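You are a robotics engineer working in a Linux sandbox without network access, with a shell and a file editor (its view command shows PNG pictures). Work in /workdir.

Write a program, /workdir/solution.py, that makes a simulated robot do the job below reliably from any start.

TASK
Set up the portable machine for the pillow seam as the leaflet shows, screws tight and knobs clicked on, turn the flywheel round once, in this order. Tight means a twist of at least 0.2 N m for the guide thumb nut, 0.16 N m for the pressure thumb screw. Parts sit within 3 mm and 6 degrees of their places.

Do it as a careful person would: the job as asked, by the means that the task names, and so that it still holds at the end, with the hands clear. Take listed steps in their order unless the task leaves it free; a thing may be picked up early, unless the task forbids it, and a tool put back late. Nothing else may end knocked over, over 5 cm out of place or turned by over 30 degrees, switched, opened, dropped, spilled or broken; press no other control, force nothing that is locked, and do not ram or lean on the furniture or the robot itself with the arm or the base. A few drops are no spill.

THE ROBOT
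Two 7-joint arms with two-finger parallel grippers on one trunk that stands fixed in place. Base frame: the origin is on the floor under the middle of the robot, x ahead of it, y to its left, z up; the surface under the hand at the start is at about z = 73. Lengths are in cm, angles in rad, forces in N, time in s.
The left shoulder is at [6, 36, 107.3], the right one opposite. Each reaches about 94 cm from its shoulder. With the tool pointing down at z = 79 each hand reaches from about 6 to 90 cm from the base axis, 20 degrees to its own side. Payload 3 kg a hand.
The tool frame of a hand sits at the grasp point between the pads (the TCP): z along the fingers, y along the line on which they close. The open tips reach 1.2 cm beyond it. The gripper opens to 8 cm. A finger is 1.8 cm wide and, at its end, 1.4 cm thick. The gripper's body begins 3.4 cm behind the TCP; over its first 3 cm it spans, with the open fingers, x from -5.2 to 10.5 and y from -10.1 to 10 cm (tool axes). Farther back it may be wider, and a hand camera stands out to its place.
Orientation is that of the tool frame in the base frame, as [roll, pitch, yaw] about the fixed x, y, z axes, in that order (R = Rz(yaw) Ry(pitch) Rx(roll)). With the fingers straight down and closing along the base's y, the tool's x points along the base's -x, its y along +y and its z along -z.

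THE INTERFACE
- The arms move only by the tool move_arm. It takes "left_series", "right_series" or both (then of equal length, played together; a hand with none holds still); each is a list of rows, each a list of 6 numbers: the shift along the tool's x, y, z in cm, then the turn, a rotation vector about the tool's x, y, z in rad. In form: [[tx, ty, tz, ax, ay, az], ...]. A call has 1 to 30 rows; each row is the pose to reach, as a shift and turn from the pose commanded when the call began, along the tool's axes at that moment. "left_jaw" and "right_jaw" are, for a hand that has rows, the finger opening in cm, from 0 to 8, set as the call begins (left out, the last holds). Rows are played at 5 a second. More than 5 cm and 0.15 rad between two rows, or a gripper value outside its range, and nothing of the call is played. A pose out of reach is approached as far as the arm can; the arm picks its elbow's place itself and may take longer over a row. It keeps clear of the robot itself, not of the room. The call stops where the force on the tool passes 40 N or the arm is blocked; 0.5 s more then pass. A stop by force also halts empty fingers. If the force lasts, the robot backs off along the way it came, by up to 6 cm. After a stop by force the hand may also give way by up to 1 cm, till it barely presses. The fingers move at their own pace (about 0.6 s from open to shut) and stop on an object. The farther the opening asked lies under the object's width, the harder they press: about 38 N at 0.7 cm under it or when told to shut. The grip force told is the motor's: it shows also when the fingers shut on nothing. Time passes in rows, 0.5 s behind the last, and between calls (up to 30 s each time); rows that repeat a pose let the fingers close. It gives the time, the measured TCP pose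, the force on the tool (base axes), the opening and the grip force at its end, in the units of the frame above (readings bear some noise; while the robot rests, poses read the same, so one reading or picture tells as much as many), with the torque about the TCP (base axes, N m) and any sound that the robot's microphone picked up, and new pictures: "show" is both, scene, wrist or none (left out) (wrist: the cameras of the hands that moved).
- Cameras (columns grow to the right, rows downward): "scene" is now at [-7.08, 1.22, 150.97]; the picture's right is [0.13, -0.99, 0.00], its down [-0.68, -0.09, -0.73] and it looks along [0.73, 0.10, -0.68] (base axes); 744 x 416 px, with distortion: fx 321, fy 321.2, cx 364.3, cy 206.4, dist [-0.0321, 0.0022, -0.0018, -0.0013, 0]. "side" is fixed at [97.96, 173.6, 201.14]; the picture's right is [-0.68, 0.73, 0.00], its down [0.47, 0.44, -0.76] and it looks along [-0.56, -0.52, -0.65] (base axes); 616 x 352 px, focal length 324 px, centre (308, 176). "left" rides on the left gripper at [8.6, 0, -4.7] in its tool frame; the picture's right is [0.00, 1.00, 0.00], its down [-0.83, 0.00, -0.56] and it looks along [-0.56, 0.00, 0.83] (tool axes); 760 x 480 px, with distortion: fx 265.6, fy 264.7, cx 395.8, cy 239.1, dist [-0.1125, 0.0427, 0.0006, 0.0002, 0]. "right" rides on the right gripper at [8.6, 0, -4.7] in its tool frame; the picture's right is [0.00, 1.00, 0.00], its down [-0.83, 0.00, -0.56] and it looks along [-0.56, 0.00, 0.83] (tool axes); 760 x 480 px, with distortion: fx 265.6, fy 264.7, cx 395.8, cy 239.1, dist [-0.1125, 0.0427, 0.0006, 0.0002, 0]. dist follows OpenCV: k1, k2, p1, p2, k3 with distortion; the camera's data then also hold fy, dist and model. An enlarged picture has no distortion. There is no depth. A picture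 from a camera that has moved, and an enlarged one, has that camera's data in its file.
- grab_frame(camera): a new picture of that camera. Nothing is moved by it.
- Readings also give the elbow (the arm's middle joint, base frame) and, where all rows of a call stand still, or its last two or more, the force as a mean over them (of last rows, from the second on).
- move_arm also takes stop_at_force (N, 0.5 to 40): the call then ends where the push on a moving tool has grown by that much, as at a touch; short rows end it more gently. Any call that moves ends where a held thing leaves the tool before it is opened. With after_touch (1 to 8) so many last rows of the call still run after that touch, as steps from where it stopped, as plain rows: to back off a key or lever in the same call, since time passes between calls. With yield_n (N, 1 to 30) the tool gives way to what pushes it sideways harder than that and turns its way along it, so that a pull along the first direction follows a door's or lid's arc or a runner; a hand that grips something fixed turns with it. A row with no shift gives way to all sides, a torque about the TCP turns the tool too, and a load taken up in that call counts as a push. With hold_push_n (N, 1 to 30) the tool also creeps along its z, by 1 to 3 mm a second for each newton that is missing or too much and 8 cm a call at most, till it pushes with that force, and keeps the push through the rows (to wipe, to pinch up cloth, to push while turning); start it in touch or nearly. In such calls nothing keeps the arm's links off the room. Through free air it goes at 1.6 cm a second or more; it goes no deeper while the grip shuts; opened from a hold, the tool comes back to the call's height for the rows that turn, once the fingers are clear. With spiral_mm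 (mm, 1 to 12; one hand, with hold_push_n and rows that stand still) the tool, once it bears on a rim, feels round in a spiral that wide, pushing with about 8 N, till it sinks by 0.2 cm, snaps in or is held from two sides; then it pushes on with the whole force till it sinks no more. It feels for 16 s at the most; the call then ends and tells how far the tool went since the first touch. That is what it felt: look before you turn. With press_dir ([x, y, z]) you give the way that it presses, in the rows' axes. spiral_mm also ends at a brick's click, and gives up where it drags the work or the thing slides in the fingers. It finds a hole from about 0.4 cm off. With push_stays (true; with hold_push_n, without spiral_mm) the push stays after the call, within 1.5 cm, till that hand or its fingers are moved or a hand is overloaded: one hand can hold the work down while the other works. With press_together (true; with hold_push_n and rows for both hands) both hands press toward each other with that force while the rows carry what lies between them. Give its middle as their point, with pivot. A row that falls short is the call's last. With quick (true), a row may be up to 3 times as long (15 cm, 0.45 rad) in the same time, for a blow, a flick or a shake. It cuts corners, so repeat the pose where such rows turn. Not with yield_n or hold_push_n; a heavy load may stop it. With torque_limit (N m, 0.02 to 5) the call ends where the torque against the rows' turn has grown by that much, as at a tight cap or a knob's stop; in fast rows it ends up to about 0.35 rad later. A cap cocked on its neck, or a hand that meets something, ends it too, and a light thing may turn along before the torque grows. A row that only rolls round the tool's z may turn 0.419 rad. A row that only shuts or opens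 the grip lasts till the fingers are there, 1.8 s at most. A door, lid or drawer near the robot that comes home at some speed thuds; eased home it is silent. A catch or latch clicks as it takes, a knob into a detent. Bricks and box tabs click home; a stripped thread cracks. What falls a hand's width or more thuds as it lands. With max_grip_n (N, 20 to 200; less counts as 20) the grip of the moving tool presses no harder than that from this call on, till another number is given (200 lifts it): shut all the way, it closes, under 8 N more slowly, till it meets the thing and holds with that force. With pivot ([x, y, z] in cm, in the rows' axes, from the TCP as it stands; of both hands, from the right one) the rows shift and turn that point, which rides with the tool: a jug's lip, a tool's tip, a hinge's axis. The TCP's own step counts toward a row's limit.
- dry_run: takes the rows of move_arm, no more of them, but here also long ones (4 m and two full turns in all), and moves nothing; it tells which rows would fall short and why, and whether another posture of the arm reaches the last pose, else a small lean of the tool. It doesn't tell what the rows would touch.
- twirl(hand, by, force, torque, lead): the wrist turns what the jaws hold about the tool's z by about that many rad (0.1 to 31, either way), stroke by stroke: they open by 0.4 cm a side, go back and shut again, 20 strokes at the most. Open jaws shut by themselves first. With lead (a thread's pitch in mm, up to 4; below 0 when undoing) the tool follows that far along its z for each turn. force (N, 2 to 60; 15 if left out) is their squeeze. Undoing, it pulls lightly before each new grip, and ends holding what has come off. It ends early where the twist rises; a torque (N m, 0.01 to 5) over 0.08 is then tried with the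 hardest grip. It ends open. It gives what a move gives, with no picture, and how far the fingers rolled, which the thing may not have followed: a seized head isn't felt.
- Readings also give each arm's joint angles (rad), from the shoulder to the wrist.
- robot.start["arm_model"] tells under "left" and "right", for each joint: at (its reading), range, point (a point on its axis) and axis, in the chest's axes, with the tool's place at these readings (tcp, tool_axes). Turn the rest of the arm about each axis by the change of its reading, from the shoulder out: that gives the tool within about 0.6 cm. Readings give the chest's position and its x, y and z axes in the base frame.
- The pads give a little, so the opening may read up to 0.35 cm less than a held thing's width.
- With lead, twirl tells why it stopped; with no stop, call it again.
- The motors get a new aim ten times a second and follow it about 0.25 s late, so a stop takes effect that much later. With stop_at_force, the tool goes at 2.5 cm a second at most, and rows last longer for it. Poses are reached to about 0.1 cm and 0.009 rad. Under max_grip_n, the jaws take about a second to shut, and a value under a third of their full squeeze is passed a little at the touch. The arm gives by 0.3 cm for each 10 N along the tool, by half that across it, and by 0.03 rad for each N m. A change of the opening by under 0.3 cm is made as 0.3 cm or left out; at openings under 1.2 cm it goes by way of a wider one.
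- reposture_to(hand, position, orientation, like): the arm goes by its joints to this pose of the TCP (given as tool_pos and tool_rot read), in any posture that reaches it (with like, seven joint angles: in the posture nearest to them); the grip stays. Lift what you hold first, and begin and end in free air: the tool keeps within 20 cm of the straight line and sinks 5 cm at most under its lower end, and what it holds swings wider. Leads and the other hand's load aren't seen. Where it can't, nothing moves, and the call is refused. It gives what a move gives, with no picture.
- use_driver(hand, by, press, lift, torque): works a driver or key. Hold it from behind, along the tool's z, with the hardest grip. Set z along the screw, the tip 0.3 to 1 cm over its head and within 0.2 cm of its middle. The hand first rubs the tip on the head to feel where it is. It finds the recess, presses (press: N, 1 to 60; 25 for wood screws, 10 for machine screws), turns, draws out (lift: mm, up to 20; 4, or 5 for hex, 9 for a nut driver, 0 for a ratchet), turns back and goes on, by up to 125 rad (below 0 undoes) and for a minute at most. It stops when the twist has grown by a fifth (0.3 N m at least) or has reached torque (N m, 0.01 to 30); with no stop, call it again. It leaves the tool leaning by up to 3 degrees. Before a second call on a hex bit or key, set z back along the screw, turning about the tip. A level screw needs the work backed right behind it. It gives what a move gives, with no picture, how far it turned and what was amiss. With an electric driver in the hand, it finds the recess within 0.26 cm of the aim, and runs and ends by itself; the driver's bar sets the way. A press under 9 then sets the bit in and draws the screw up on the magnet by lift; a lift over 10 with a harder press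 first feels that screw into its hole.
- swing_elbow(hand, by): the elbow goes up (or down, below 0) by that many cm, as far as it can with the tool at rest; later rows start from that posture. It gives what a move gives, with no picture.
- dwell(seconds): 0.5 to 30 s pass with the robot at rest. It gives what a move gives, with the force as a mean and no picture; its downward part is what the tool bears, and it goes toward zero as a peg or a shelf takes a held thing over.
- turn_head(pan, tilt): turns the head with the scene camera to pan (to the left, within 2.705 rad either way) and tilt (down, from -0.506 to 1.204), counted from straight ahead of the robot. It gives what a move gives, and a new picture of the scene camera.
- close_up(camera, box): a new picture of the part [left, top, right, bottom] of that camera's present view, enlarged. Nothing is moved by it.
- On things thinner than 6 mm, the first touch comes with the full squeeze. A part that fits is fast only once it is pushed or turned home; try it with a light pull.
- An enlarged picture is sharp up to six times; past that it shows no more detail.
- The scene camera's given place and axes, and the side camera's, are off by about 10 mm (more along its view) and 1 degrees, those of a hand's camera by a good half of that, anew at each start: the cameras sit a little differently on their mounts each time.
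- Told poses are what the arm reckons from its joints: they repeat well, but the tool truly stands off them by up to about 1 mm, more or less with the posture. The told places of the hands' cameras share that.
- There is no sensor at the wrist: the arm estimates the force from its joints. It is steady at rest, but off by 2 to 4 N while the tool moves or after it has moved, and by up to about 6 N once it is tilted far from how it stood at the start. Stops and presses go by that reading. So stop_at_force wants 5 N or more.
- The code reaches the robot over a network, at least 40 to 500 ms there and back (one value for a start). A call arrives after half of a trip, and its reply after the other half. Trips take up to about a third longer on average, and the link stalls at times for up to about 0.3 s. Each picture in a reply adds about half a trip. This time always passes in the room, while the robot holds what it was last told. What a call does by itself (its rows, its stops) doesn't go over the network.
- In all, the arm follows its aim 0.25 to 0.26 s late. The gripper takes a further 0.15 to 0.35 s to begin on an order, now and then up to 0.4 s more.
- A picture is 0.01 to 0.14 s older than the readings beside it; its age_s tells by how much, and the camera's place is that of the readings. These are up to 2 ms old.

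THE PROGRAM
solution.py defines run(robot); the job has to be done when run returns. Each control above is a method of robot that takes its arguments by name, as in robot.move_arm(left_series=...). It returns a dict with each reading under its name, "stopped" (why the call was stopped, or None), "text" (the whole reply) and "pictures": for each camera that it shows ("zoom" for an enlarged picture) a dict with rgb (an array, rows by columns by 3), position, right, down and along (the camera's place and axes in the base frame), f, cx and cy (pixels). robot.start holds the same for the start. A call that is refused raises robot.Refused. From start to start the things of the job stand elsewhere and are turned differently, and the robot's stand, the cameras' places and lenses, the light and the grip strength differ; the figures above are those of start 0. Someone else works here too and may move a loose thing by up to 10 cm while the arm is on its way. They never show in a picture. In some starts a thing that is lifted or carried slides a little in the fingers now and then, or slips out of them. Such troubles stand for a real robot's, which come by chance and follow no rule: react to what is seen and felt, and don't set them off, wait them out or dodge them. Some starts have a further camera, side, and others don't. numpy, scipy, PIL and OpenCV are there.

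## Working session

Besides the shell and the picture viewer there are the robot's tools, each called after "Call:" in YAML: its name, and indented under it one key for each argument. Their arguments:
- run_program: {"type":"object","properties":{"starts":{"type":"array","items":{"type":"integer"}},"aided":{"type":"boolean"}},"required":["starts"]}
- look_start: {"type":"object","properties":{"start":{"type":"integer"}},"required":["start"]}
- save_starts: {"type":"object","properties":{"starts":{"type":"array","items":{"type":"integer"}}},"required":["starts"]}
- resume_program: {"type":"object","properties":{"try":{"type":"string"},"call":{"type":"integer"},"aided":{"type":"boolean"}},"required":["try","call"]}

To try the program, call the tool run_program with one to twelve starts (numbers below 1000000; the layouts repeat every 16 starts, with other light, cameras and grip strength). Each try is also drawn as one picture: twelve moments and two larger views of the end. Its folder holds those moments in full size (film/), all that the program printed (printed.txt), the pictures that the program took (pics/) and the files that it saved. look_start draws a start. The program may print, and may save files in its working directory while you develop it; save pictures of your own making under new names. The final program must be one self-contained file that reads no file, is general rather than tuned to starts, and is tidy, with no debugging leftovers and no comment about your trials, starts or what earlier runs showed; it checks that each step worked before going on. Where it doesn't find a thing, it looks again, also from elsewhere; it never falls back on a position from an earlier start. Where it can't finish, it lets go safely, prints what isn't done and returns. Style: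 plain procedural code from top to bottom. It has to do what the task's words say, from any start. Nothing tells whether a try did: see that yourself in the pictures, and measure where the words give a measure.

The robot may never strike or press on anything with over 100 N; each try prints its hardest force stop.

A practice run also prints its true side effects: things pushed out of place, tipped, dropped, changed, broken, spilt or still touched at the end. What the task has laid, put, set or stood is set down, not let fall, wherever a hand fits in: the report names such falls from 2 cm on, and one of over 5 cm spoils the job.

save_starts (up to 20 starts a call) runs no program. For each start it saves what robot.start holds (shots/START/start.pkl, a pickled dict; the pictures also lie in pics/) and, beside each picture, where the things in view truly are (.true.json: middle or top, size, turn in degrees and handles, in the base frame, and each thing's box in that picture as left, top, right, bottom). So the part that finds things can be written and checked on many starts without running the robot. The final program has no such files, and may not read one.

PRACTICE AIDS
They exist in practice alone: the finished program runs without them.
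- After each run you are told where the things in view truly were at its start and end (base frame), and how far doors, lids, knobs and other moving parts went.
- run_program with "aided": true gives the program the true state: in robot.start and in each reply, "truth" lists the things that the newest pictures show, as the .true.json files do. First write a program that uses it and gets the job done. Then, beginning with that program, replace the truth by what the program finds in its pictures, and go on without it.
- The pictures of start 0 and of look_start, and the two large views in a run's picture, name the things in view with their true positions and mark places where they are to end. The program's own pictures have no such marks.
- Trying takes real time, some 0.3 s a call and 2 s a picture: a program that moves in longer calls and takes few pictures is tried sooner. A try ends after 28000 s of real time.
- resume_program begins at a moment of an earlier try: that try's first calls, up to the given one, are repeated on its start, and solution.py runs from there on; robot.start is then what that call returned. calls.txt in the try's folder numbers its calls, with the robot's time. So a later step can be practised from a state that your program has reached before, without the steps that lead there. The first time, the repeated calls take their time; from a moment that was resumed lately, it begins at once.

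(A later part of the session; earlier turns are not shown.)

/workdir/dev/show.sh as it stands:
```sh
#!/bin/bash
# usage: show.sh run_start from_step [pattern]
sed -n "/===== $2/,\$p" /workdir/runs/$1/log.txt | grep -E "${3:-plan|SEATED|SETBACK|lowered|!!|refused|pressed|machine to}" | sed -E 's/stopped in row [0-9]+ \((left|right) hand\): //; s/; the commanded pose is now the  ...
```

```bash
cd /workdir; cat src/34_find.py | sed -n 95,276p; cat src/52_survey.py; cat dev/debug.py
```

```text
    fits = [fit(SHAPES[name], pose, views, (2, 2, 0.05, 0.01, 0.01, 4), None, (1.5, 0.8, 0.4), others)
            for _, pose in likely_poses(skin_of(SHAPES[name][top], 0.3)[:, :2], turns, votes, places, 4)]
    return max(fits, key=lambda entry: entry[1], default=(None, 0))


def find_leaflet(spots):
    """The leaning plane that holds the most spots which belong to nothing known."""
    spots = spots[(spots[:, 2] > now.table + 3) & (np.min([distance_to(s, spots) for s in known_shapes()], 0) > 2)]
    planes = []
    for yaw in range(-60, 61):
        stand = frame(now.table * UP, yaw)
        local = carry(inverse(stand), spots)
        foot = local[:, 0] - local[:, 2] * np.tan(np.radians(LEAFLET_LEAN))
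        counts, borders = np.histogram(foot, np.arange(0, 150, 0.7))
        on = abs(foot - borders[counts.argmax()] - 0.35) < 0.7
        planes.append((on.sum(), stand @ frame((foot[on].mean(), np.percentile(local[on, 1], [7, 93]).mean(), 0))))
    return max(planes, key=lambda entry: entry[0])[1]


def floor_under(places, on_top=False):
    """The height of the table, of a tray's floor or of the machine's bed at each place; with on_top, also of its arm."""
    floor = np.full(places.shape[:-1], now.table)
    for name, number in (*product(TRAYS, [0]), *product(["machine"], range(2, 4 + on_top))):
        if name in now.poses:
            shape = placed(SHAPES[name], now.poses[name])[number]
            inside = distance_to(shape, np.insert(places[..., :2], 2, shape.pose[2, 3], -1)) < 0
            floor = np.where(inside, shape.pose[2, 3] + shape.half[2], floor)
    return floor


def fit_part(name, pose, views, doubt=(0.6, 0.6, 0.3, 8, 8, 10), reaches=(0.5, 0.3, 0.15, 0.08), axes=None):
    """Fits a part to the views. Returns its pose and how well edges and colours agree, from 0 to 1."""
    others = known_shapes(name)
    axes = frame(carry(pose, middle(name))) if axes is None else axes
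    pose, share = fit(SHAPES[name], pose, views, doubt, axes, reaches, others)
    points, colours = carry(pose, skin(name)), {shape.colour for shape in solids(name)}
    inward = 0.9 * points + 0.1 * points.mean(0)
    seen = [(view, in_sight(view, points, others + placed(SHAPES[name], pose))) for view in views]
    likes = [likeness(tones(view, inward[keep]), colours) for view, keep in seen if keep.any()]
    return pose, share * min(1, 0.2 + 2 * np.concatenate(likes + [[0]]).mean())


def agreement(name, pose, views):
    """The share of a thing's edges that the views show where the pose puts them."""
    return fit(SHAPES[name], pose, views, (0.03, 0.03, 0.03, 0.1, 0.1, 0.1), None, (0.15, 0.08), known_shapes(name))[1]


def levelled(name, pose):
    """The nearest pose in which a part can rest on a level floor, and by what angle it differs."""
    up, side = pose[2, :3], np.radians(PIN_LEAN if name == "pin" else 90)
    stable = [UP, -UP, np.sin(side) * unit(up * (1, 1, 0)) + np.cos(side) * UP] if is_round(name) else [*np.eye(3), *-np.eye(3)]
    nearest = max(stable, key=up.dot)
    angle = np.arccos(min(up @ nearest, 1))
    turn = from_twist(np.r_[middle(name), angle * unit(np.cross(nearest, up))])
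    return pose @ turn @ frame(-middle(name)), np.degrees(angle)


def fit_resting(name, pose, views):
    """Fits a part that lies about. It is taken to lie level unless it clearly leans."""
    free = fit_part(name, pose, views)
    level, angle = levelled(name, free[0])
    if angle > 20:
        return free
    level = fit_part(name, level, views, FLAT)
    return level if level[1] > free[1] - 0.08 or angle < 4.5 else free


def leans_of(name, fallen):
    """The leans at which a part may lie."""
    if name == "pin":
        return 0, PIN_LEAN
    on_side = (90,) * (name not in ("plate", "cover", "guide", "felt"))
    return (0, *on_side, *(180,) * (name not in REVERSIBLE)) if fallen else (0,)


def guesses(name, views, places, fallen):
    """Poses in which the part may lie, the likeliest first, going by colour."""
    found, maps = [], {}
    hiders = [shape for shape in known_shapes(name) if np.median(shape.half) > 2 and shape.half[2] > 1]
    for lean, on_top in product(leans_of(name, fallen), {False, fallen}):
        lying = frame(pitch=lean) @ frame(-middle(name))
        body = carry(lying, skin(name, 0.2))
        height = 4.2 if np.ptp(body[:, 2]) > 3.5 and name != "pin" else 1.6
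        if (height, on_top) not in maps:
            raised = np.maximum(floor_under(places, on_top) - now.table - TRAY_FLOOR, 0)
            votes = colour_map({shape.colour for shape in solids(name)}, height + raised, views, places, hiders)
            maps[height, on_top] = votes * (raised > 10 if on_top else on_bench(places))
        turns = [0] if is_round(name) and lean % 180 == 0 else range(0, 360, 8)
        for score, pose in likely_poses(body[:, :2], turns, maps[height, on_top], places, 6 if len(turns) == 1 or on_top else 12):
            rise = floor_under(pose[:3, 3], on_top) - now.table - body[:, 2].min()
            for prop in (0.8, 0) if name in ("plate", "felt") else (0,):
                found.append((score, shifted(pose @ lying, (rise + prop) * UP)))
    likely = [pose for _, pose in sorted(found, key=lambda entry: -entry[0]) if not is_taken(name, pose)]
    return likely + [shifted(seat_of(name), height * UP) for height in (0.3, -STEPS[name].runs) if name in now.handled]


def on_bench(places):
    """Which places lie on the table top round the mat."""
    local = (places - now.poses["mat"][:2, 3]) @ now.poses["mat"][:2, :2]
    return np.all((local > (-24.3, -78)) & (local < (35, 55)), -1)


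def seat_of(name):
    return now.poses["machine"] @ frame(STEPS[name].seat)


def equal_turns(name):
    """The turns about its upright after which a part is the same."""
    return range(0, 360, 15) if is_round(name) else (0, 180) if name in ("cover", "extension") else (0,)


def is_seated(name, pose):
    """Whether a part at this pose is on its seat, though it may yet have to be pushed or screwed home."""
    local = inverse(seat_of(name)) @ pose
    turn = min(abs((yaw_of(local) - equal + 180) % 360 - 180) for equal in equal_turns(name))
    return length(local[:2, 3]) < 0.5 and -STEPS[name].runs - 0.5 < local[2, 3] < 0.5 and local[2, 2] > 0.985 and turn < 8


def is_taken(name, pose):
    """Whether another thing is known to be at this place."""
    if is_seated(name, pose):
        return False
    points = carry(pose, 0.8 * skin(name) + 0.2 * middle(name))
    behind, aside, _ = carry(inverse(now.poses["leaflet"]), points.mean(0))
    if behind > 0.3 and abs(aside) < 27:
        return True
    return any(np.mean(distance_to(shape, points) < 0) > 0.05 for shape in obstacles(name, "leaflet", *TRAYS)
               if np.median(shape.half) > 0.5)


def is_pierced(name, pose, views):
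    """Whether the middle of a round part's upper face differs from the ring round it. That tells the nut from the screw."""
    ring = np.array([(np.cos(a), np.sin(a), 0) for a in np.arange(0, 6.2, 0.5)])
    inner, outer = (carry(pose, radius * ring + 2 * middle(name) * (pose[2, 2] > 0)) for radius in (0.12, 0.65))
    contrasts = [length(np.median(tones(view, inner), 0) - np.median(tones(view, outer), 0))
                 for view in views if in_sight(view, outer, known_shapes(name)).all()]
    return np.mean(contrasts or [0]) > 0.15


def hollows_seen(name, pose, views):
    """How many more points on the rims of a part's hollows the views show than they lack."""
    edges, balance = edges_of([shape for shape in SHAPES[name] if not shape.colour]), 0
    for view in views:
        points, along = outline(view, edges, pose)
        seen = in_sight(view, points, placed(SHAPES[name], pose) + known_shapes(name))
        if seen.any():
            _, offset, clearness, pixel = edge_offsets(view, points[seen], along[seen], 0.1)
            balance += np.sum(clearness * (abs(offset) < 0.04 + pixel) - 0.45)
    return balance


def right_way_up(name, found, views):
    """Of a fit and the fit of the part turned over, the one that the part's hollows speak for."""
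    over = fit_resting(name, found[0] @ frame(2 * middle(name), pitch=180), views)
    if name in REVERSIBLE:
        return over if found[0][2, 2] < -0.5 else found
    pose = max(found[0], over[0], key=lambda pose: hollows_seen(name, pose, views))
    return pose, max(found[1], over[1])


def find_part(name, rough_views, views, places, fallen):
    """Searches the places for a part, which may have fallen over. Returns its pose and how sure that is."""
    best = None, 0
    for guess in guesses(name, rough_views, places, fallen):
        near = [view for view in views if in_sight(view, carry(guess, [middle(name)]), [])[0]]
        fits = [fit_resting(name, guess, near)]
        if max(0.3, best[1] - 0.2) < fits[0][1] < 0.7:
            top = frame(carry(fits[0][0], middle(name)) + middle(name))
            fits += [fit_resting(name, top @ frame(pitch=pitch, roll=roll) @ inverse(top) @ fits[0][0], near)
                     for pitch, roll in ((0, 0), (22, 0), (-22, 0), (0, 22), (0, -22))]
        pose, sure = max(fits, key=lambda entry: entry[1])
        if fallen and sure > 0.4 and name not in ("pin", "guide", "cover"):
            pose, sure = right_way_up(name, (pose, sure), near)
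        if name in ("nut", "screw") and abs(pose[2, 2]) > 0.5 and is_pierced(name, pose, near) != (name == "nut" or pose[2, 2] < 0):
            sure /= 3
        if sure > best[1] and not is_taken(name, pose):
            best = pose, sure
        if best[1] > (0.9 if fallen else 0.8):
            break
    return best


def look_over_bench(hand):
    """Views of the hand's half of the bench from five stations."""
    stations, side = [], 1 if hand == "left" else -1
    for x, y, yaw, tilt in ((56, 7, -20, -5), (62, 19, 70, -10), (68, 27, 0, -30), (62, 36, -80, 0), (52, 35, 0, 5)):
        travel(hand, pointing_down((x, 5 + side * y, now.table + TRAVEL + (2 if now.fitted else -1)), side * yaw, tilt))
        stations.append(look_all_round(hand))
    return stations


def search(name, stations, places, fallen):
    """Notes the part's pose if the stations' views show it."""
    whole, tiles = [views[0] for views in stations], sum([views[1:] for views in stations], [])
    pose, sure = find_part(name, whole, tiles, places, fallen)
    log("found", name, "%.2f" % sure, err(name, pose))  # DEBUG
    if sure > 0.5:
        now.poses[name] = pose
    return sure > 0.5


def lowest_level(heights):
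    """The lowest height that many spots share."""
    company = np.sum(abs(heights[:, None] - heights) < 0.15, 1)
    lowest = heights[company > 0.3 * company.max()].min()
    return np.median(heights[abs(heights - lowest) < 0.4])


def survey():
    """Looks over the whole bench with both hands, calibrates their cameras and finds everything."""
    stations, spots = [], []
    for hand in HANDS:
        own = look_over_bench(hand)
        spots.append(calibrate(hand, [views[1:] for views in own]))
        balance_colours(hand, [views[0] for views in own])
        stations += own
    spots, whole = np.vstack(spots), [views[0] for views in stations]
    now.table = lowest_level(spots[abs(spots[:, 2] - now.table) < 2.5, 2])
    log("table", now.table, [to_twist(now.mount_error[h]) for h in HANDS])  # DEBUG
    for name in ("machine", "mat", *TRAYS, "basket"):
        pose, sure = find_large(name, whole)
        log("found", name, "%.2f" % sure, err(name, pose))  # DEBUG
        if sure > 0.25:
            now.poses[name] = pose
        elif name in ("machine", "mat"):
            raise Setback(f"the {name} is nowhere to be seen")
    now.poses["wall"] = now.poses["mat"]
    now.poses["leaflet"] = find_leaflet(spots)
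    for name in SEARCH_ORDER:
        search(name, stations, grid(*BENCH, 0.3), False)
    for hand in HANDS:
        centre_tool(hand, [view for view in whole if view.hand == hand])


def find_again(name):
    """Looks for a thing round where it was last seen, and then all over the bench."""
    stations, last = [], now.poses.get(name)
    if last is not None and name != "machine":
        x, y = now.poses.pop(name)[:2, 3]
        hand = HANDS[int(y < 0)]
        for dx, dy, yaw in ((0, 7, 0), (0, -7, 0), (8, 0, 40), (-8, 0, -40)):
            station = np.clip(x + dx, 42, 70), max(y + dy, now.poses["mat"][1, 3] - 64), now.table + TRAVEL
            travel(hand, pointing_down(station, yaw, -15))
            set_jaw(hand, 8)
            stations.append(look_all_round(hand))
            if len(stations) > 1 and search(name, stations, grid((x - 18, x + 18), (y - 18, y + 18), 0.3), name in now.handled):
                return
    for hand in HANDS:
        stations += look_over_bench(hand)
    if name == "machine":
        pose, sure = find_large(name, [views[0] for views in stations])
        if sure > 0.25:
            return place_machine(pose)
    elif search(name, stations, grid(*BENCH, 0.3), True):
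        return
    raise Setback(f"the {name} is nowhere to be seen")


def place_machine(pose):
    """Notes the machine's pose, and with it those of the parts on it."""
    change = pose @ inverse(now.poses["machine"])
    for name in ("machine", *now.fitted):
        now.poses[name] = change @ now.poses[name]



# ---- debugging aids
import pickle, base64, zlib, time as _time
np.set_printoptions(precision=2, suppress=True, linewidth=200)
DEG = np.array([1, 1, 1, 57.3, 57.3, 57.3])
AB={'portable machine':'machine','bobbin case':'case','wound bobbin':'bobbin','throat plate':'plate','bobbin cover':'cover','half-inch edge guide':'guide','guide thumb nut':'nut','bed extension':'extension','width knob':'width knob','tension knob':'tension knob','pressure thumb screw':'screw','spare bobbin':'spare bobbin','spool holder pin':'pin','spool felt':'felt','top spool':'spool','spool cap':'cap'}
now.calls = 0; now.done_stages = []; TRUTH = {}; KEPT = [0]
def log(*a):
    with open("log.txt", "a") as f: print("[%d %.0fs]" % (now.calls, now.readings.get("time", 0)), *a, file=f)
_call = call
def call(control, **arguments):
    reply = _call(control, **arguments)
    t = reply.get("truth")
    if t:
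        for th in (t["things"] if isinstance(t, dict) and "things" in t else t):
            if th["name"] in AB: TRUTH[AB[th["name"]]] = th
    return reply
def err(name, pose=None, spot=None):
    pose = now.poses.get(name) if pose is None else pose
    if name not in TRUTH or pose is None: return ""
    t = TRUTH[name]
    if name == "machine":
        s = (0, 0, 0) if spot is None else spot
        return "ERR %s yaw %.1f" % (carry(pose, s) - carry(frame((*t["centre"][:2], t["centre"][2] - 11.2), t["yaw"]), s), (yaw_of(pose) - t["yaw"] + 180) % 360 - 180)
    return "ERR %s tilt %.0f/%d" % (carry(pose, middle(name)) - t["centre"], np.degrees(np.arccos(np.clip(pose[2, 2], -1, 1))), t["tilt"])
def on_machine(name):
    if name not in TRUTH or "machine" not in TRUTH: return ""
    m, t = TRUTH["machine"], TRUTH[name]
    return "%s yaw %.0f tilt %d" % (carry(inverse(frame((*m["centre"][:2], m["centre"][2] - 11.2), m["yaw"])), t["centre"]) - middle(name) - STEPS[name].seat, t["yaw"] - m["yaw"], t["tilt"])
def descr(a):
    T=a.tool; y=np.degrees(np.arctan2(-T[0,1],T[1,1])); t=np.degrees(np.arctan2(-T[2,0],-T[2,2]))
    return '%s(%.0f,%.0f) y%.0f t%.0f m%.1f'%(a.hand[0],T[0,3],T[1,3],y,t,a.merit)
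def keep(views, name, pose):
    for v in views:
        p,a=outline(v,edges_of(SHAPES[name]),pose); k=in_sight(v,p,placed(SHAPES[name],pose)+known_shapes(name)); im=v.image.copy()
        for q in np.round(project(v,p[k])).astype(int): im[q[1]-1:q[1]+2,q[0]-1:q[0]+2]=(255,0,255); im[q[1],q[0]]=(255,255,0)
        KEPT[0]+=1; cv2.imwrite("k%03d_%03d_%s.jpg"%(now.calls,KEPT[0],name.replace(" ","")),im[::-1,::-1,::-1])
def checkpoint(name):
    if name in now.done_stages or name in SKIP: return True
    pickle.dump({k: v for k, v in vars(now).items() if k not in ("robot", "readings")}, open("state_%s.pkl" % name.replace(" ", ""), "wb"))
    now.done_stages.append(name); log("=====", name)
    if name == STOP: raise SystemExit
    return False
def restore(robot):
    if "arm_model" in robot.start and robot.start.get("time", 0) == 0: return False
    vars(now).update(pickle.loads(zlib.decompress(base64.b64decode(STATE))), robot=robot, tools={}); note_readings(robot.start)
    return True
def final_look():
    m = now.poses.get("machine", frame((65, 10, 73)))
    call("turn_head", pan=float(np.arctan2(m[1, 3], m[0, 3] + 7)), tilt=0.75)
    log("FINAL", "; ".join("%s %s" % (n, on_machine(n)) for n in STEPS))
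```

```bash
cd /workdir; W=230 dev/show.sh 032_start100 screw "." | head -40
```

```text
[673 1383s] ===== screw
[674 1386s] plan screw r(81,-9) y75 t22 m4.2 r(55,24) y-4 t22 m7.0 False
[677 1394s] seen 0.82 [-0.04 -0.11 0.11] ERR [-0.02 0.06 0.19] tilt 0/0
[679 1399s] seen 0.78 [0.01 0.04 -0.07] ERR [-0.01 0.1 0.11] tilt 0/0
[681 1403s] seen 0.82 [-0. -0. -0.] ERR [-0.01 0.09 0.11] tilt 0/0
[686 1413s] gripped 2.46 2.56
[688 1415s] in hand 0.83 0.95 [0.21 -0.08 -0.65] ERR [-0.16 -0. 0.11] tilt 0/1
[688 1415s] route (array([27.03, 27.04]), 18)
[690 1425s] posture [1.09 1.04 -0.22 1.31 -0.26 0.63 1.26] [1.2 1.07 -0.37 1.31 -0.04 0.62 1.15]
[691 1425s] in hand 0.87 0.88 [-0. -0. 0.57] ERR [-0.11 0.1 0.09] tilt 0/0
[693 1430s] lowered [0.07 0.08 0.09] [-1.9, -2.4, 1.3] ERR [-0.13 0.08 0.02] tilt 0/0
[694 1432s] plan screw l(55,24) y-19 t0 m8.1 l(72,21) y-19 t0 m8.3 True
[699 1447s] seen 0.74 [0.15 -0.03 0.05] ERR [-0.05 -0.03 0.08] tilt 0/0
[701 1451s] seen 0.68 [0.02 -0.01 -0.06] ERR [-0.03 -0.04 0.02] tilt 0/0
[703 1455s] seen 0.74 [-0. 0. -0.] ERR [-0.03 -0.04 0.02] tilt 0/0
[705 1460s] gripped 2.52 2.56
[707 1462s] in hand 0.70 0.73 [-0. -0.02 -0.3] ERR [0.03 -0.06 -0.04] tilt 1/0
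[707 1462s] route (array([8.51, 27.29]), 12)
[709 1469s] posture [0.25 0.44 -0.03 1.63 0.01 1.07 -0.12] [0.24 0.44 -0.02 1.64 0.01 1.06 -0.12]
[711 1471s] in hand 0.68 0.77 [0. 0.01 0.09] ERR [-0.05 -0. -0.09] tilt 1/0
[711 1471s] machine 0.63 [-0.24 -0.18 0.14 0. 0. -0.6] ERR [-0.26 0.11 0.1] yaw 0.0
[713 1473s] in hand 0.69 0.68 [-0. -0. -0.11] ERR [0.03 -0.08 -0.] tilt 1/1
[713 1473s] machine 0.52 [0.07 -0.13 0.15 -0. 0. -0.37] ERR [-0.4 0.09 0.25] yaw -0.3
[715 1476s] in hand 0.67 0.71 [0. 0. -0.08] ERR [-0.04 -0.05 -0.04] tilt 1/0
[715 1476s] machine 0.45 [0.04 -0.05 0.05 -0. 0. -0.53] ERR [-0.46 0.06 0.3] yaw -0.9
[720 1485s] lowered [-0.04 0.02 -0.11] [0.5, 0.0, -0.8] ERR [-0.05 -0.1 -0.01] tilt 1/0
[721 1516s] !! stop twirl the grip shut on nothing
[721 1516s] ['fingers rolled: 3.665', 'strokes: 2', 'stopped: the grip shut on nothing'] [-0.16, 0.23, 0.03] [4.86 -2.23 -0.5] yaw -33 tilt 90
[722 1519s] !! stop twirl the jaws are shut, and hold nothing
[722 1519s] ['fingers rolled: 0.0', 'strokes: 0', 'stopped: the jaws are shut, and hold nothing'] [-0.16, 0.24, 0.03] [4.86 -2.23 -0.5] yaw -33 tilt 90
[723 1521s] !! stop twirl the jaws are shut, and hold nothing
[723 1521s] ['fingers rolled: 0.0', 'strokes: 0', 'stopped: the jaws are shut, and hold nothing'] [-0.17, 0.22, 0.02] [4.86 -2.23 -0.5] yaw -33 tilt 90
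[724 1523s] !! stop twirl the jaws are shut, and hold nothing
[724 1523s] ['fingers rolled: 0.0', 'strokes: 0', 'stopped: the jaws are shut, and hold nothing'] [-0.18, 0.23, 0.04] [4.86 -2.23 -0.5] yaw -33 tilt 90
[725 1526s] !! stop twirl the jaws are shut, and hold nothing
[725 1526s] ['fingers rolled: 0.0', 'strokes: 0', 'stopped: the jaws are shut, and hold nothing'] [-0.17, 0.21, 0.03] [4.86 -2.23 -0.5] yaw -33 tilt 90
[726 1528s] !! stop twirl the jaws are shut, and hold nothing
[726 1528s] ['fingers rolled: 0.0', 'strokes: 0', 'stopped: the jaws are shut, and hold nothing'] [-0.14, 0.24, 0.03] [4.86 -2.23 -0.5] yaw -33 tilt 90
[726 1528s] SETBACK the screw does not come tight
[745 1550s] found screw 0.56 ERR [7.58 5.74 -15.05] tilt 90/90
```

```bash
cd /workdir; for s in 97 105 109 114 117 123 124 126; do echo "== $s"; sed -n "/===== screw/,/===== spare/p" runs/032_start$s/log.txt | grep -E "lowered|pressed|twirl|SEATED|fingers" | sed -E 's/  +/ /g' | cut -c1-200; done
```

```text
== 97
[753 1626s] lowered [-0.02 0.07 0.02] [-1.0, 0.0, 3.9] ERR [ 0.08 -0.14 -0.01] tilt 0/0
[783 1684s] lowered [-0.04 -0.08 -0.05] [-0.1, -3.1, 2.3] ERR [-0.01 0.06 0.03] tilt 0/0
[784 1747s] ['fingers rolled: 19.373', 'strokes: 7'] [-0.2, -0.27, 0.01] [-0.11 0.06 -0.6 ] yaw 2 tilt 0
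[785 1810s] ['fingers rolled: 15.708', 'strokes: 6'] [-0.12, 0.07, 0.1] [-0.11 0.06 -0.9 ] yaw 189 tilt 0
[786 1842s] !! stop twirl the twist at the wrist rose to the torque asked for
[786 1842s] ['fingers rolled: 2.356', 'strokes: 4', 'stopped: the twist at the wrist rose to the torque asked for'] [-0.22, 0.02, 0.21] [-0.11 0.06 -0.9 ] yaw 33 tilt 0
[791 1852s] SEATED screw 0.84 [ 0.13 -0.02 0.03 0.4 -0.12 -0. ] true [-0.11 0.06 -0.9 ] yaw 33 tilt 0
== 105
[735 1472s] lowered [0.04 0. 0.36] [-0.5, -1.5, 2.8] ERR [0.13 0.1 0.07] tilt 0/0
[765 1532s] lowered [ 0.02 -0.07 0.33] [0.8, 1.4, 3.5] ERR [-0.28 -0.01 -0.04] tilt 1/1
[766 1538s] pressed 8 [-0.16 -0.31 -0.03] [6.3, 1.7, 1.7] : it sank and bears again, [' [-0.21, -0.23, -0.34]']
[767 1540s] lowered [-0.17 -0.31 -0.03] [7.1, 1.8, 3.1] ERR [-0.28 -0.04 0. ] tilt 0/0
[768 1605s] ['fingers rolled: 19.199', 'strokes: 7'] [-0.24, 0.29, 0.0] [-0.05 0.1 -0.6 ] yaw 249 tilt 0
[769 1668s] ['fingers rolled: 15.708', 'strokes: 6'] [-0.53, 0.22, 0.21] [-0.05 0.1 -0.9 ] yaw 69 tilt 0
[770 1694s] !! stop twirl the twist at the wrist rose to the torque asked for
[770 1694s] ['fingers rolled: 2.356', 'strokes: 3', 'stopped: the twist at the wrist rose to the torque asked for'] [-0.33, 0.5, 0.01] [-0.05 0.1 -0.9 ] yaw -89 tilt 0
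[775 1703s] SEATED screw 0.71 [ 0.26 -0.02 0.03 0.5 1.39 0. ] true [-0.05 0.1 -0.9 ] yaw -89 tilt 0
== 109
[767 1645s] lowered [ 0.03 -0.01 -0.16] [3.5, -1.4, 0.4] ERR [-0.29 -0.28 0.19] tilt 0/0
[768 1708s] ['stops so far: 1, the hardest at 40 N', 'fingers rolled: 17.628', 'strokes: 7'] [0.08, -0.08, -0.14] [-0.08 -0.07 -0.5 ] yaw 14 tilt 0
[769 1769s] ['stops so far: 1, the hardest at 40 N', 'fingers rolled: 15.708', 'strokes: 6'] [0.18, -0.13, -0.11] [-0.08 -0.07 -0.9 ] yaw 197 tilt 0
[770 1804s] !! stop twirl the twist at the wrist rose to the torque asked for
[770 1804s] ['stops so far: 1, the hardest at 40 N', 'fingers rolled: 4.102', 'strokes: 4', 'stopped: the twist at the wrist rose to the torque asked for'] [-0.04, -0.07, -0.27] [-0.08 -0.07 -0.9 ] ya
[775 1812s] SEATED screw 0.73 [-0.16 0.23 -0.18 -0.01 -1.08 -0. ] true [-0.08 -0.07 -0.9 ] yaw -55 tilt 0
== 114
[695 1304s] lowered [ 0.14 0.04 -0.13] [-0.2, -1.4, 1.4] ERR [ 0.04 -0.07 -0.11] tilt 0/0
[725 1353s] lowered [-0. -0.08 0.4 ] [0.7, -1.0, 1.6] ERR [-0.05 0.05 0.12] tilt 1/1
[726 1359s] pressed 8 [-0.18 -0.18 0.07] [5.5, -0.6, 0.3] : it sank and bears again, [': [-0.23, -0.1, -0.35]']
[727 1360s] lowered [-0.18 -0.17 0.06] [5.2, -0.2, 4.1] ERR [-0.04 0.06 0.08] tilt 0/0
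[728 1425s] ['fingers rolled: 19.373', 'strokes: 7'] [-0.06, -0.17, -0.09] [-0.05 0. -0.6 ] yaw -89 tilt 0
[729 1488s] ['fingers rolled: 15.708', 'strokes: 6'] [0.06, -0.08, -0.19] [-0.05 0. -0.9 ] yaw 91 tilt 0
[730 1568s] !! stop twirl the twist at the wrist rose to the torque asked for
[730 1568s] ['fingers rolled: 8.587', 'strokes: 9', 'stopped: the twist at the wrist rose to the torque asked for'] [0.18, 0.03, -0.12] [-0.05 0. -0.9 ] yaw -59 tilt 0
[735 1573s] SEATED screw 0.86 [ 0.21 -0.14 0.21 0.37 0.83 -0. ] true [-0.05 0. -0.9 ] yaw -59 tilt 0
== 117
[678 1310s] lowered [0.14 0.05 0.05] [0.6, 0.6, 2.7] ERR [ 0.14 -0.05 0.05] tilt 0/0
[708 1363s] lowered [0.05 0.07 0.28] [0.5, -0.4, -0.6] ERR [ 0.11 -0.04 0.02] tilt 1/1
[709 1370s] pressed 8 [-0.01 -0.11 -0.09] [3.2, 0.1, -0.6] : it sank and bears again, [' [-0.05, -0.16, -0.37]']
[710 1371s] lowered [-0.01 -0.11 -0.09] [3.3, 0.2, -0.7] ERR [ 0.25 -0.01 0.05] tilt 1/0
[711 1435s] ['fingers rolled: 19.373', 'strokes: 7'] [0.15, 0.08, -0.07] [ 0.02 0.09 -0.6 ] yaw 164 tilt 0
[712 1497s] ['fingers rolled: 15.708', 'strokes: 6'] [-0.04, -0.06, -0.03] [ 0.02 0.09 -0.9 ] yaw -16 tilt 0
[713 1521s] !! stop twirl the twist at the wrist rose to the torque asked for
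[713 1521s] ['fingers rolled: 2.356', 'strokes: 3', 'stopped: the twist at the wrist rose to the torque asked for'] [0.15, -0.11, 0.04] [ 0.02 0.09 -0.9 ] yaw 201 tilt 0
[718 1530s] SEATED screw 0.83 [ 0.13 -0.1 0.14 0.25 0.07 -0. ] true [ 0.02 0.09 -0.9 ] yaw 201 tilt 0
== 123
[640 1339s] lowered [ 0.09 -0.08 0.11] [-2.2, 2.1, 5.7] ERR [-0.21 -0.08 0.02] tilt 0/0
[711 1488s] lowered [ 0.04 -0.05 0.09] [-2.9, 2.7, 4.8] ERR [-0.26 -0.05 0. ] tilt 0/0
[754 1569s] lowered [-0.01 0.02 0.32] [0.5, 0.9, 2.3] ERR [ 0.04 -0.14 -0.02] tilt 1/1
[755 1578s] pressed 8 [-0.09 -0.36 -0.04] [3.0, 0.2, 1.1] : it sank and bears again, [': [-0.12, -0.4, -0.36]']
[756 1579s] lowered [-0.09 -0.36 -0.04] [0.7, 0.6, 3.5] ERR [ 0.15 -0.12 0.02] tilt 1/0
[757 1643s] ['fingers rolled: 19.199', 'strokes: 7'] [-0.33, 0.2, 0.04] [-0.09 0.03 -0.6 ] yaw 0 tilt 0
[758 1704s] ['fingers rolled: 15.882', 'strokes: 6'] [-0.16, 0.13, -0.05] [-0.09 0.03 -0.9 ] yaw 178 tilt 0
[759 1728s] !! stop twirl the twist at the wrist rose to the torque asked for
[759 1728s] ['fingers rolled: 2.356', 'strokes: 3', 'stopped: the twist at the wrist rose to the torque asked for'] [-0.06, 0.09, -0.03] [-0.09 0.03 -0.9 ] yaw 19 tilt 0
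[764 1738s] SEATED screw 0.78 [ 0.31 -0.09 0.12 0.54 1.2 0. ] true [-0.09 0.03 -0.9 ] yaw 19 tilt 0
== 124
[674 1277s] lowered [-0.02 0.02 0.07] [-1.2, -0.3, 5.6] ERR [-0.12 -0.08 -0.21] tilt 0/0
[698 1322s] lowered [-0.02 0.03 0.03] [-0.6, -0.8, 3.5] ERR [0.09 0.15 0.08] tilt 0/0
[699 1387s] ['fingers rolled: 19.548', 'strokes: 7'] [-0.15, -0.16, 0.1] [-0.03 0.04 -0.6 ] yaw -11 tilt 0
[700 1449s] ['fingers rolled: 15.708', 'strokes: 6'] [-0.18, -0.29, 0.16] [-0.03 0.04 -0.9 ] yaw 168 tilt 0
[701 1474s] !! stop twirl the twist at the wrist rose to the torque asked for
[701 1474s] ['fingers rolled: 2.356', 'strokes: 3', 'stopped: the twist at the wrist rose to the torque asked for'] [-0.09, -0.32, -0.07] [-0.03 0.04 -0.9 ] yaw 24 tilt 0
[706 1483s] SEATED screw 0.83 [ 0.06 -0.07 0.12 0.46 0.44 -0. ] true [-0.03 0.04 -0.9 ] yaw 24 tilt 0
== 126
[684 1341s] lowered [0.01 0.1 0.02] [0.2, -2.4, 2.6] ERR [0.01 0.1 0.01] tilt 0/1
[714 1394s] lowered [-0.01 -0.08 0.34] [0.4, -2.0, 0.8] ERR [-0.26 0.06 0.18] tilt 1/0
[715 1401s] pressed 8 [-0.25 -0.09 -0.02] [4.9, -1.6, 1.0] : it sank and bears again, [' [-0.29, -0.01, -0.35]']
[716 1402s] lowered [-0.25 -0.09 -0.02] [2.8, -1.1, 3.6] ERR [-0.21 0.06 0.12] tilt 0/0
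[717 1466s] ['fingers rolled: 19.548', 'strokes: 7'] [0.31, -0.19, -0.05] [-0.06 -0.03 -0.6 ] yaw 65 tilt 0
[718 1528s] ['fingers rolled: 15.533', 'strokes: 6'] [0.09, 0.37, -0.05] [-0.06 -0.03 -0.9 ] yaw 254 tilt 0
[719 1554s] !! stop twirl the twist at the wrist rose to the torque asked for
[719 1554s] ['fingers rolled: 2.356', 'strokes: 3', 'stopped: the twist at the wrist rose to the torque asked for'] [0.03, -0.11, -0.01] [-0.06 -0.03 -0.9 ] yaw 111 tilt 0
[724 1562s] SEATED screw 0.86 [ 0.15 -0.06 0.09 0.02 0.01 0. ] true [-0.06 -0.03 -0.9 ] yaw 111 tilt 0
```

```bash
cd /workdir; ls runs/032_start100/k71[1-5]*; ls runs/032_start118/k*machine* | tail -22; for s in 97 100 105 109 114 117 118 123 124 126; do echo "== $s"; sed -n "/===== width/,/===== flywheel/p" runs/032_start$s/log.txt | grep -E "=====|\] machine 0" | sed -E 's/  +/ /g; s/\[ /[/g; s/ \]/]/g' | awk '/=====/{printf "\n%s %s:", $4,$5; next} {s=$0; sub(/.*ERR /,"",s); printf " (%s)%s", $4, s}' | cut -c1-150; echo; done
```

```text
runs/032_start100/k711_186_screw.jpg
runs/032_start100/k711_187_machine.jpg
runs/032_start100/k713_188_screw.jpg
runs/032_start100/k713_189_machine.jpg
runs/032_start100/k713_190_machine.jpg
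runs/032_start100/k715_191_screw.jpg
runs/032_start100/k715_192_machine.jpg
runs/032_start100/k715_193_machine.jpg
runs/032_start100/k715_194_machine.jpg
runs/032_start118/k587_151_machine.jpg
runs/032_start118/k587_152_machine.jpg
runs/032_start118/k597_153_machine.jpg
runs/032_start118/k636_166_machine.jpg
runs/032_start118/k638_168_machine.jpg
runs/032_start118/k638_169_machine.jpg
runs/032_start118/k640_171_machine.jpg
runs/032_start118/k640_172_machine.jpg
runs/032_start118/k640_173_machine.jpg
runs/032_start118/k652_174_machine.jpg
runs/032_start118/k672_182_machine.jpg
runs/032_start118/k674_184_machine.jpg
runs/032_start118/k674_185_machine.jpg
runs/032_start118/k676_187_machine.jpg
runs/032_start118/k676_188_machine.jpg
runs/032_start118/k676_189_machine.jpg
runs/032_start118/k690_190_machine.jpg
runs/032_start118/k732_203_machine.jpg
runs/032_start118/k734_205_machine.jpg
runs/032_start118/k734_206_machine.jpg
runs/032_start118/k831_213_machine.jpg
runs/032_start118/k928_220_machine.jpg
== 97

width knob: (0.68)[0.13 -0.08 -0.07] yaw -0.1 (0.63)[0.13 -0.07 -0.09] yaw -0.1 (0.61)[0.13 -0.07 -0.08] yaw -0.1 (0.72)[0.1 -0.06 -0.07] yaw -0.1
tension knob: (0.63)[0.03 0.09 -0.1] yaw -0.2 (0.60)[0.03 0.1 -0.11] yaw -0.3 (0.55)[0.03 0.09 -0.1] yaw -0.3 (0.49)[0.02 0.05 -0.07] yaw -0.1
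screw : (0.44)[0.08 0.25 -0.06] yaw -0.2 (0.46)[0.1 0.23 -0.09] yaw -0.2 (0.47)[0.14 0.22 -0.12] yaw -0.2 (0.39)[0.11 0.26 -0.09] yaw -0.2
spare bobbin: (0.64)[0.09 -0.28 0.06] yaw -0.4 (0.62)[0.07 -0.26 0.07] yaw -0.1 (0.55)[0.06 -0.26 0.08] yaw -0.1 (0.60)[0.05 -0.23 0.06] yaw -0.2
pin : (0.62)[0.06 -0.06 -0.] yaw -1.0 (0.67)[0.08 -0.06 -0.] yaw -1.2 (0.65)[0.08 -0.06 -0.] yaw -1.3 (0.53)[0.13 -0.17 -0.02] yaw -1.4
felt : (0.76)[0.12 -0.25 -0.06] yaw -0.3 (0.71)[0.11 -0.25 -0.08] yaw 0.1 (0.72)[0.1 -0.25 -0.07] yaw 0.1 (0.72)[0.1 -0.26 -0.07] yaw 0.1 (0.72)[0.1 -
spool : (0.78)[0.05 -0.26 0.03] yaw -0.1 (0.77)[0.08 -0.26 -0.05] yaw -0.1 (0.76)[0.1 -0.25 -0.09] yaw -0.1 (0.67)[0.1 -0.27 -0.07] yaw -0.0
cap : (0.59)[0.12 -0.28 -0.12] yaw -0.1 (0.86)[0.13 -0.28 -0.14] yaw -0.1 (0.85)[0.13 -0.28 -0.14] yaw -0.1 (0.83)[0.13 -0.28 -0.15] yaw -0.1 (0.82)[0
flywheel :

== 100

width knob: (0.66)[0.01 0.04 -0.06] yaw 0.3 (0.66)[0. 0.05 -0.04] yaw 0.2 (0.67)[0. 0.05 -0.04] yaw 0.2 (0.72)[0.02 0.06 -0.04] yaw 0.3
tension knob: (0.63)[-0.07 -0.13 -0.07] yaw 0.7 (0.58)[-0.02 -0.08 -0.11] yaw 0.8 (0.56)[-0.03 -0.09 -0.09] yaw 0.8 (0.63)[-0.11 -0.2 -0.04] yaw 0.6
screw : (0.63)[-0.26 0.11 0.1] yaw 0.0 (0.52)[-0.4 0.09 0.25] yaw -0.3 (0.45)[-0.46 0.06 0.3] yaw -0.9

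== 105

width knob: (0.67)[-0.22 -0.06 -0.1] yaw -0.4 (0.67)[-0.22 -0.07 -0.1] yaw -0.3 (0.66)[-0.22 -0.07 -0.09] yaw -0.3 (0.74)[-0.19 -0.06 -0.12] yaw -0.4
tension knob: (0.63)[-0.06 -0.07 -0.18] yaw -0.3 (0.56)[-0.09 -0.09 -0.16] yaw -0.5 (0.52)[-0.1 -0.09 -0.15] yaw -0.4 (0.60)[-0.16 -0.12 -0.12] yaw -0
screw : (0.50)[-0.1 0.25 -0.17] yaw -0.3 (0.52)[-0.11 0.32 -0.17] yaw -0.1 (0.57)[-0.12 0.31 -0.16] yaw -0.0 (0.77)[-0.02 0.28 -0.16] yaw -0.3
spare bobbin: (0.48)[0.2 -0.03 0.05] yaw -0.4 (0.46)[0.15 -0.03 0.06] yaw -0.6 (0.48)[0.11 -0.01 0.08] yaw -0.8 (0.50)[0.19 -0.05 0.1] yaw -0.2
pin : (0.80)[0.11 -0.17 0.12] yaw -0.1 (0.86)[0.14 -0.25 -0.02] yaw -0.2 (0.80)[0.17 -0.29 -0.1] yaw -0.2 (0.55)[0.18 -0.33 -0.09] yaw -0.2
felt : (0.67)[0.13 -0.12 -0.1] yaw -0.4 (0.65)[0.08 -0.11 -0.03] yaw -0.2 (0.73)[0.06 -0.09 0.01] yaw -0.3 (0.82)[0.11 -0.01 -0.03] yaw -0.3
spool : (0.78)[0.16 -0.21 -0.06] yaw -0.4 (0.80)[0.17 -0.19 -0.07] yaw -0.4 (0.79)[0.16 -0.19 -0.06] yaw -0.4 (0.73)[0.16 -0.18 -0.03] yaw -0.5
cap : (0.86)[0.18 -0.13 -0.09] yaw -0.4 (0.85)[0.18 -0.13 -0.07] yaw -0.4 (0.85)[0.18 -0.13 -0.09] yaw -0.4 (0.83)[0.19 -0.14 -0.11] yaw -0.4 (0.85)[0
flywheel :

== 109

width knob: (0.62)[-0.16 -0.04 0.01] yaw 0.2 (0.56)[-0.15 -0.04 0.] yaw 0.4 (0.57)[-0.15 -0.04 -0.01] yaw 0.5 (0.57)[-0.15 -0.04 -0.01] yaw 0.4 (0.55)
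tension knob: (0.44)[-0.11 -0.12 -0.05] yaw 0.7 (0.42)[-0.02 0.01 -0.18] yaw 0.6 (0.41)[-0.02 0.01 -0.17] yaw 0.7 (0.42)[-0.14 -0.11 -0.05] yaw 0.8
screw : (0.63)[-0.35 -0.14 0.12] yaw 0.8 (0.54)[-0.4 -0.2 0.18] yaw 0.7 (0.55)[-0.41 -0.2 0.14] yaw 1.2 (0.62)[-0.44 -0.2 0.25] yaw 0.9
spare bobbin: (0.50)[-0.13 0.07 0.09] yaw 0.7 (0.44)[-0.1 0.05 0.04] yaw 0.7 (0.43)[-0.11 0.05 0.04] yaw 0.6 (0.42)[-0.08 0.08 0.05] yaw 0.9
pin : (0.73)[-0.28 -0.02 -0.02] yaw 0.5 (0.67)[-0.16 -0. -0.05] yaw -0.2 (0.67)[-0.13 0. -0.05] yaw -0.4 (0.68)[-0.2 0. 0.06] yaw -1.4
felt : (0.64)[-0.16 0.01 -0.] yaw -0.7 (0.96)[-0.16 0.01 -0.02] yaw -0.6 (0.96)[-0.16 0.01 -0.03] yaw -0.5 (0.96)[-0.16 0.01 -0.03] yaw -0.5 (0.96)[-0

== 114

width knob: (0.70)[0. -0.18 -0.15] yaw -0.3 (0.70)[0.01 -0.17 -0.18] yaw -0.3 (0.65)[0.02 -0.17 -0.19] yaw -0.2 (0.75)[-0.01 -0.14 -0.18] yaw -0.3
tension knob: (0.51)[0.04 -0.31 -0.24] yaw 0.9 (0.48)[0.06 -0.3 -0.25] yaw 1.0 (0.46)[0.04 -0.32 -0.24] yaw 1.0 (0.49)[0.09 -0.26 -0.24] yaw 1.1
screw : (0.40)[0.12 0.28 -0.19] yaw -0.1 (0.41)[0.14 0.29 -0.18] yaw -0.3 (0.41)[0.14 0.28 -0.18] yaw -0.3 (0.55)[0.11 0.33 -0.16] yaw -0.4
spare bobbin: (0.54)[-0.13 -0.17 -0.04] yaw -0.2 (0.49)[-0.14 -0.18 -0.05] yaw -0.2 (0.49)[-0.15 -0.17 -0.05] yaw -0.2 (0.40)[-0.14 -0.19 -0.02] yaw -
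pin : (0.73)[-0.15 -0.17 -0.05] yaw -0.4 (0.65)[0.01 -0.28 -0.08] yaw -0.6 (0.71)[0.05 -0.17 -0.09] yaw -1.6 (0.66)[0.05 -0.13 -0.09] yaw -1.8
felt : (0.87)[-0.05 -0.25 -0.12] yaw -0.4 (0.81)[-0.04 -0.26 -0.13] yaw -0.3 (0.83)[-0.05 -0.26 -0.13] yaw -0.3 (0.86)[-0.05 -0.26 -0.13] yaw -0.3 (0.

== 117

width knob: (0.70)[-0.09 -0.06 -0.11] yaw 0.3 (0.63)[-0.09 -0.06 -0.1] yaw 0.3 (0.57)[-0.09 -0.06 -0.1] yaw 0.3 (0.67)[-0.1 -0.05 -0.12] yaw 0.3
tension knob: (0.58)[0.05 0.07 -0.03] yaw 0.3 (0.54)[0.05 0.07 -0.03] yaw 0.3 (0.51)[0.06 0.07 -0.03] yaw 0.2 (0.49)[0.01 0.04 -0.02] yaw 0.3
screw : (0.48)[0.08 0.26 -0.06] yaw 0.5 (0.47)[0.07 0.24 -0.05] yaw 0.6 (0.47)[0.08 0.24 -0.06] yaw 0.5 (0.58)[0.31 0.14 -0.07] yaw -0.4
spare bobbin: (0.62)[-0.15 -0.31 -0.02] yaw -0.7 (0.56)[-0.17 -0.34 0.02] yaw -0.8 (0.54)[-0.17 -0.36 0.04] yaw -0.7 (0.52)[-0.17 -0.33 0.02] yaw -0.7
pin : (0.51)[-0.02 -0.27 0.03] yaw -1.2 (0.49)[0.04 -0.28 -0.01] yaw -1.6 (0.47)[0.02 -0.28 -0.01] yaw -1.5 (0.61)[0.22 -0.39 -0.01] yaw -1.1
felt : (0.57)[-0.04 -0.33 0.05] yaw -1.0 (0.65)[-0.03 -0.28 0.09] yaw -0.8 (0.65)[-0.01 -0.28 0.16] yaw -0.8 (0.67)[0. -0.28 0.21] yaw -0.8 (0.60)[0. 
spool : (0.64)[-0.19 -0.32 0.18] yaw -1.2 (0.73)[-0.13 -0.34 -0.04] yaw -0.6 (0.76)[-0.11 -0.31 -0.08] yaw -0.6 (0.58)[-0.1 -0.28 -0.08] yaw -0.6
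cap : (0.51)[-0.07 -0.29 -0.14] yaw -0.7 (0.80)[-0.04 -0.29 -0.19] yaw -0.7 (0.75)[-0.04 -0.29 -0.19] yaw -0.7 (0.77)[-0.04 -0.29 -0.19] yaw -0.7 (0.7
flywheel :

== 118

width knob: (0.70)[-0.06 0.04 -0.02] yaw -0.4 (0.69)[-0.06 0.05 -0.02] yaw -0.4 (0.67)[-0.06 0.05 -0.02] yaw -0.4 (0.72)[-0.07 0.06 -0.01] yaw -0.4
tension knob: (0.49)[0.23 -0.03 -0.14] yaw -0.3 (0.48)[0.32 0.04 -0.2] yaw -0.4 (0.46)[0.33 0.04 -0.2] yaw -0.4 (0.40)[0.38 0.14 -0.23] yaw -0.6
screw : (0.35)[0.12 0.73 -0.25] yaw -1.5 (0.26)[0.17 0.72 -0.29] yaw -2.2 (0.29)[-0.01 0.7 -0.08] yaw -0.4 (0.29)[-0.02 0.68 -0.1] yaw -0.3 (0.28)[-0.

== 123

width knob: (0.68)[-0.03 0.05 -0.13] yaw -0.2 (0.66)[-0.01 0.06 -0.14] yaw -0.2 (0.63)[-0.01 0.06 -0.14] yaw -0.1 (0.66)[-0.02 0.08 -0.13] yaw -0.2
tension knob: (0.63)[0.16 -0.07 -0.09] yaw -0.2 (0.55)[0.15 -0.07 -0.09] yaw -0.4 (0.54)[0.16 -0.07 -0.08] yaw -0.4 (0.56)[0.15 -0.07 -0.05] yaw -0.4
screw : (0.67)[0.13 0.29 -0.02] yaw 0.1 (0.55)[0.22 0.3 -0.1] yaw 0.0 (0.59)[0.28 0.33 -0.14] yaw -0.8 (0.66)[0.25 0.36 -0.14] yaw -1.0
spare bobbin: (0.49)[-0.13 0.01 0.03] yaw -0.1 (0.46)[-0.13 -0. -0.03] yaw 0.1 (0.47)[-0.12 -0. -0.05] yaw 0.1 (0.39)[-0.16 -0.04 0.01] yaw 0.0
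pin : (0.66)[-0.33 0.03 0.01] yaw 0.2 (0.69)[-0.02 -0.08 -0.01] yaw -0.9 (0.61)[0. -0.07 -0.] yaw -1.1 (0.80)[0.3 -0.16 -0.04] yaw -0.9
felt : (0.53)[-0.01 -0. -0.06] yaw -0.6 (0.62)[-0.03 -0.02 -0.01] yaw -0.3 (0.61)[-0.02 -0.02 -0.] yaw -0.3 (0.57)[0.02 0.02 0.07] yaw -0.2
spool : (0.70)[-0.06 -0.13 -0.06] yaw -0.2 (0.68)[-0.04 -0.15 -0.14] yaw -0.1 (0.67)[-0.03 -0.15 -0.17] yaw -0.1 (0.58)[-0.02 -0.13 -0.15] yaw -0.1
cap : (0.83)[0.02 -0.08 -0.23] yaw -0.1 (0.77)[0.03 -0.09 -0.24] yaw -0.1 (0.79)[0.02 -0.08 -0.23] yaw -0.1 (0.78)[0.02 -0.08 -0.23] yaw -0.0 (0.78)[0

== 124

width knob: (0.69)[0.1 0.11 -0.09] yaw 0.0 (0.65)[0.1 0.1 -0.08] yaw 0.0 (0.62)[0.1 0.1 -0.08] yaw 0.0 (0.71)[0.09 0.1 -0.09] yaw 0.0
tension knob: (0.50)[0.09 0.06 -0.12] yaw 0.0 (0.48)[0.13 0.07 -0.15] yaw -0.1 (0.49)[0.13 0.07 -0.15] yaw -0.1 (0.45)[0.09 0.05 -0.07] yaw -0.0
screw : (0.47)[0.16 0.19 -0.14] yaw 0.2 (0.49)[0.16 0.15 -0.14] yaw -0.3 (0.50)[0.16 0.14 -0.15] yaw -0.2 (0.53)[0.18 0.21 -0.14] yaw -0.0
spare bobbin: (0.64)[-0.12 -0.27 -0.12] yaw -0.2 (0.59)[-0.13 -0.28 -0.11] yaw -0.2 (0.57)[-0.13 -0.28 -0.11] yaw -0.1 (0.52)[-0.15 -0.27 -0.11] yaw -
pin : (0.73)[0.16 -0.11 -0.14] yaw -0.9 (0.57)[-0.01 -0.07 -0.09] yaw -0.7 (0.60)[0.02 -0.08 -0.1] yaw -0.8 (0.74)[0.18 -0.18 -0.17] yaw -1.6
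felt : (0.57)[0.05 -0.33 -0.11] yaw -1.0 (0.64)[-0.07 -0.32 -0.17] yaw -0.2 (0.57)[-0.09 -0.43 -0.15] yaw -0.0 (0.60)[-0.08 -0.42 -0.13] yaw -0.0 (0.5

== 126

width knob: (0.69)[-0.05 0.04 -0.03] yaw 0.2 (0.68)[-0.04 0.04 -0.04] yaw 0.3 (0.68)[-0.03 0.04 -0.03] yaw 0.3 (0.71)[-0.02 0.05 -0.04] yaw 0.2
tension knob: (0.54)[0.04 0.02 -0.13] yaw 0.3 (0.55)[0.04 0.02 -0.14] yaw 0.3 (0.54)[0.04 0.02 -0.13] yaw 0.3 (0.52)[0.01 0.04 -0.09] yaw 0.3
screw : (0.49)[0.03 0.25 -0.1] yaw 0.2 (0.46)[0.03 0.22 -0.08] yaw 0.2 (0.51)[0.03 0.21 -0.06] yaw 0.1 (0.54)[-0. 0.25 -0.1] yaw 0.2
spare bobbin: (0.69)[0.17 -0.21 0.03] yaw 0.1 (0.60)[0.16 -0.24 0.05] yaw 0.1 (0.55)[0.16 -0.25 0.06] yaw 0.1 (0.53)[0.14 -0.23 0.06] yaw 0.1
pin : (0.41)[0.28 -0.25 0.05] yaw 0.2 (0.79)[0.12 -0.23 -0.06] yaw 0.3 (0.88)[0.1 -0.23 -0.07] yaw 0.2 (0.32)[0.08 -0.22 -0.07] yaw 0.2
felt : (0.85)[0.16 -0.17 -0.07] yaw 0.3 (0.82)[0.15 -0.17 -0.07] yaw 0.3 (0.77)[0.14 -0.17 -0.06] yaw 0.3 (0.75)[0.15 -0.15 -0.04] yaw 0.3
spool : (0.81)[0.13 -0.19 -0.08] yaw 0.3 (0.81)[0.14 -0.19 -0.09] yaw 0.2 (0.80)[0.14 -0.17 -0.09] yaw 0.2 (0.64)[0.16 -0.17 -0.07] yaw 0.2
cap : (0.81)[0.05 -0.17 -0.16] yaw 0.4 (0.72)[0.05 -0.16 -0.13] yaw 0.3 (0.69)[0.05 -0.19 -0.12] yaw 0.4 (0.82)[0.06 -0.21 -0.14] yaw 0.4
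flywheel :
```

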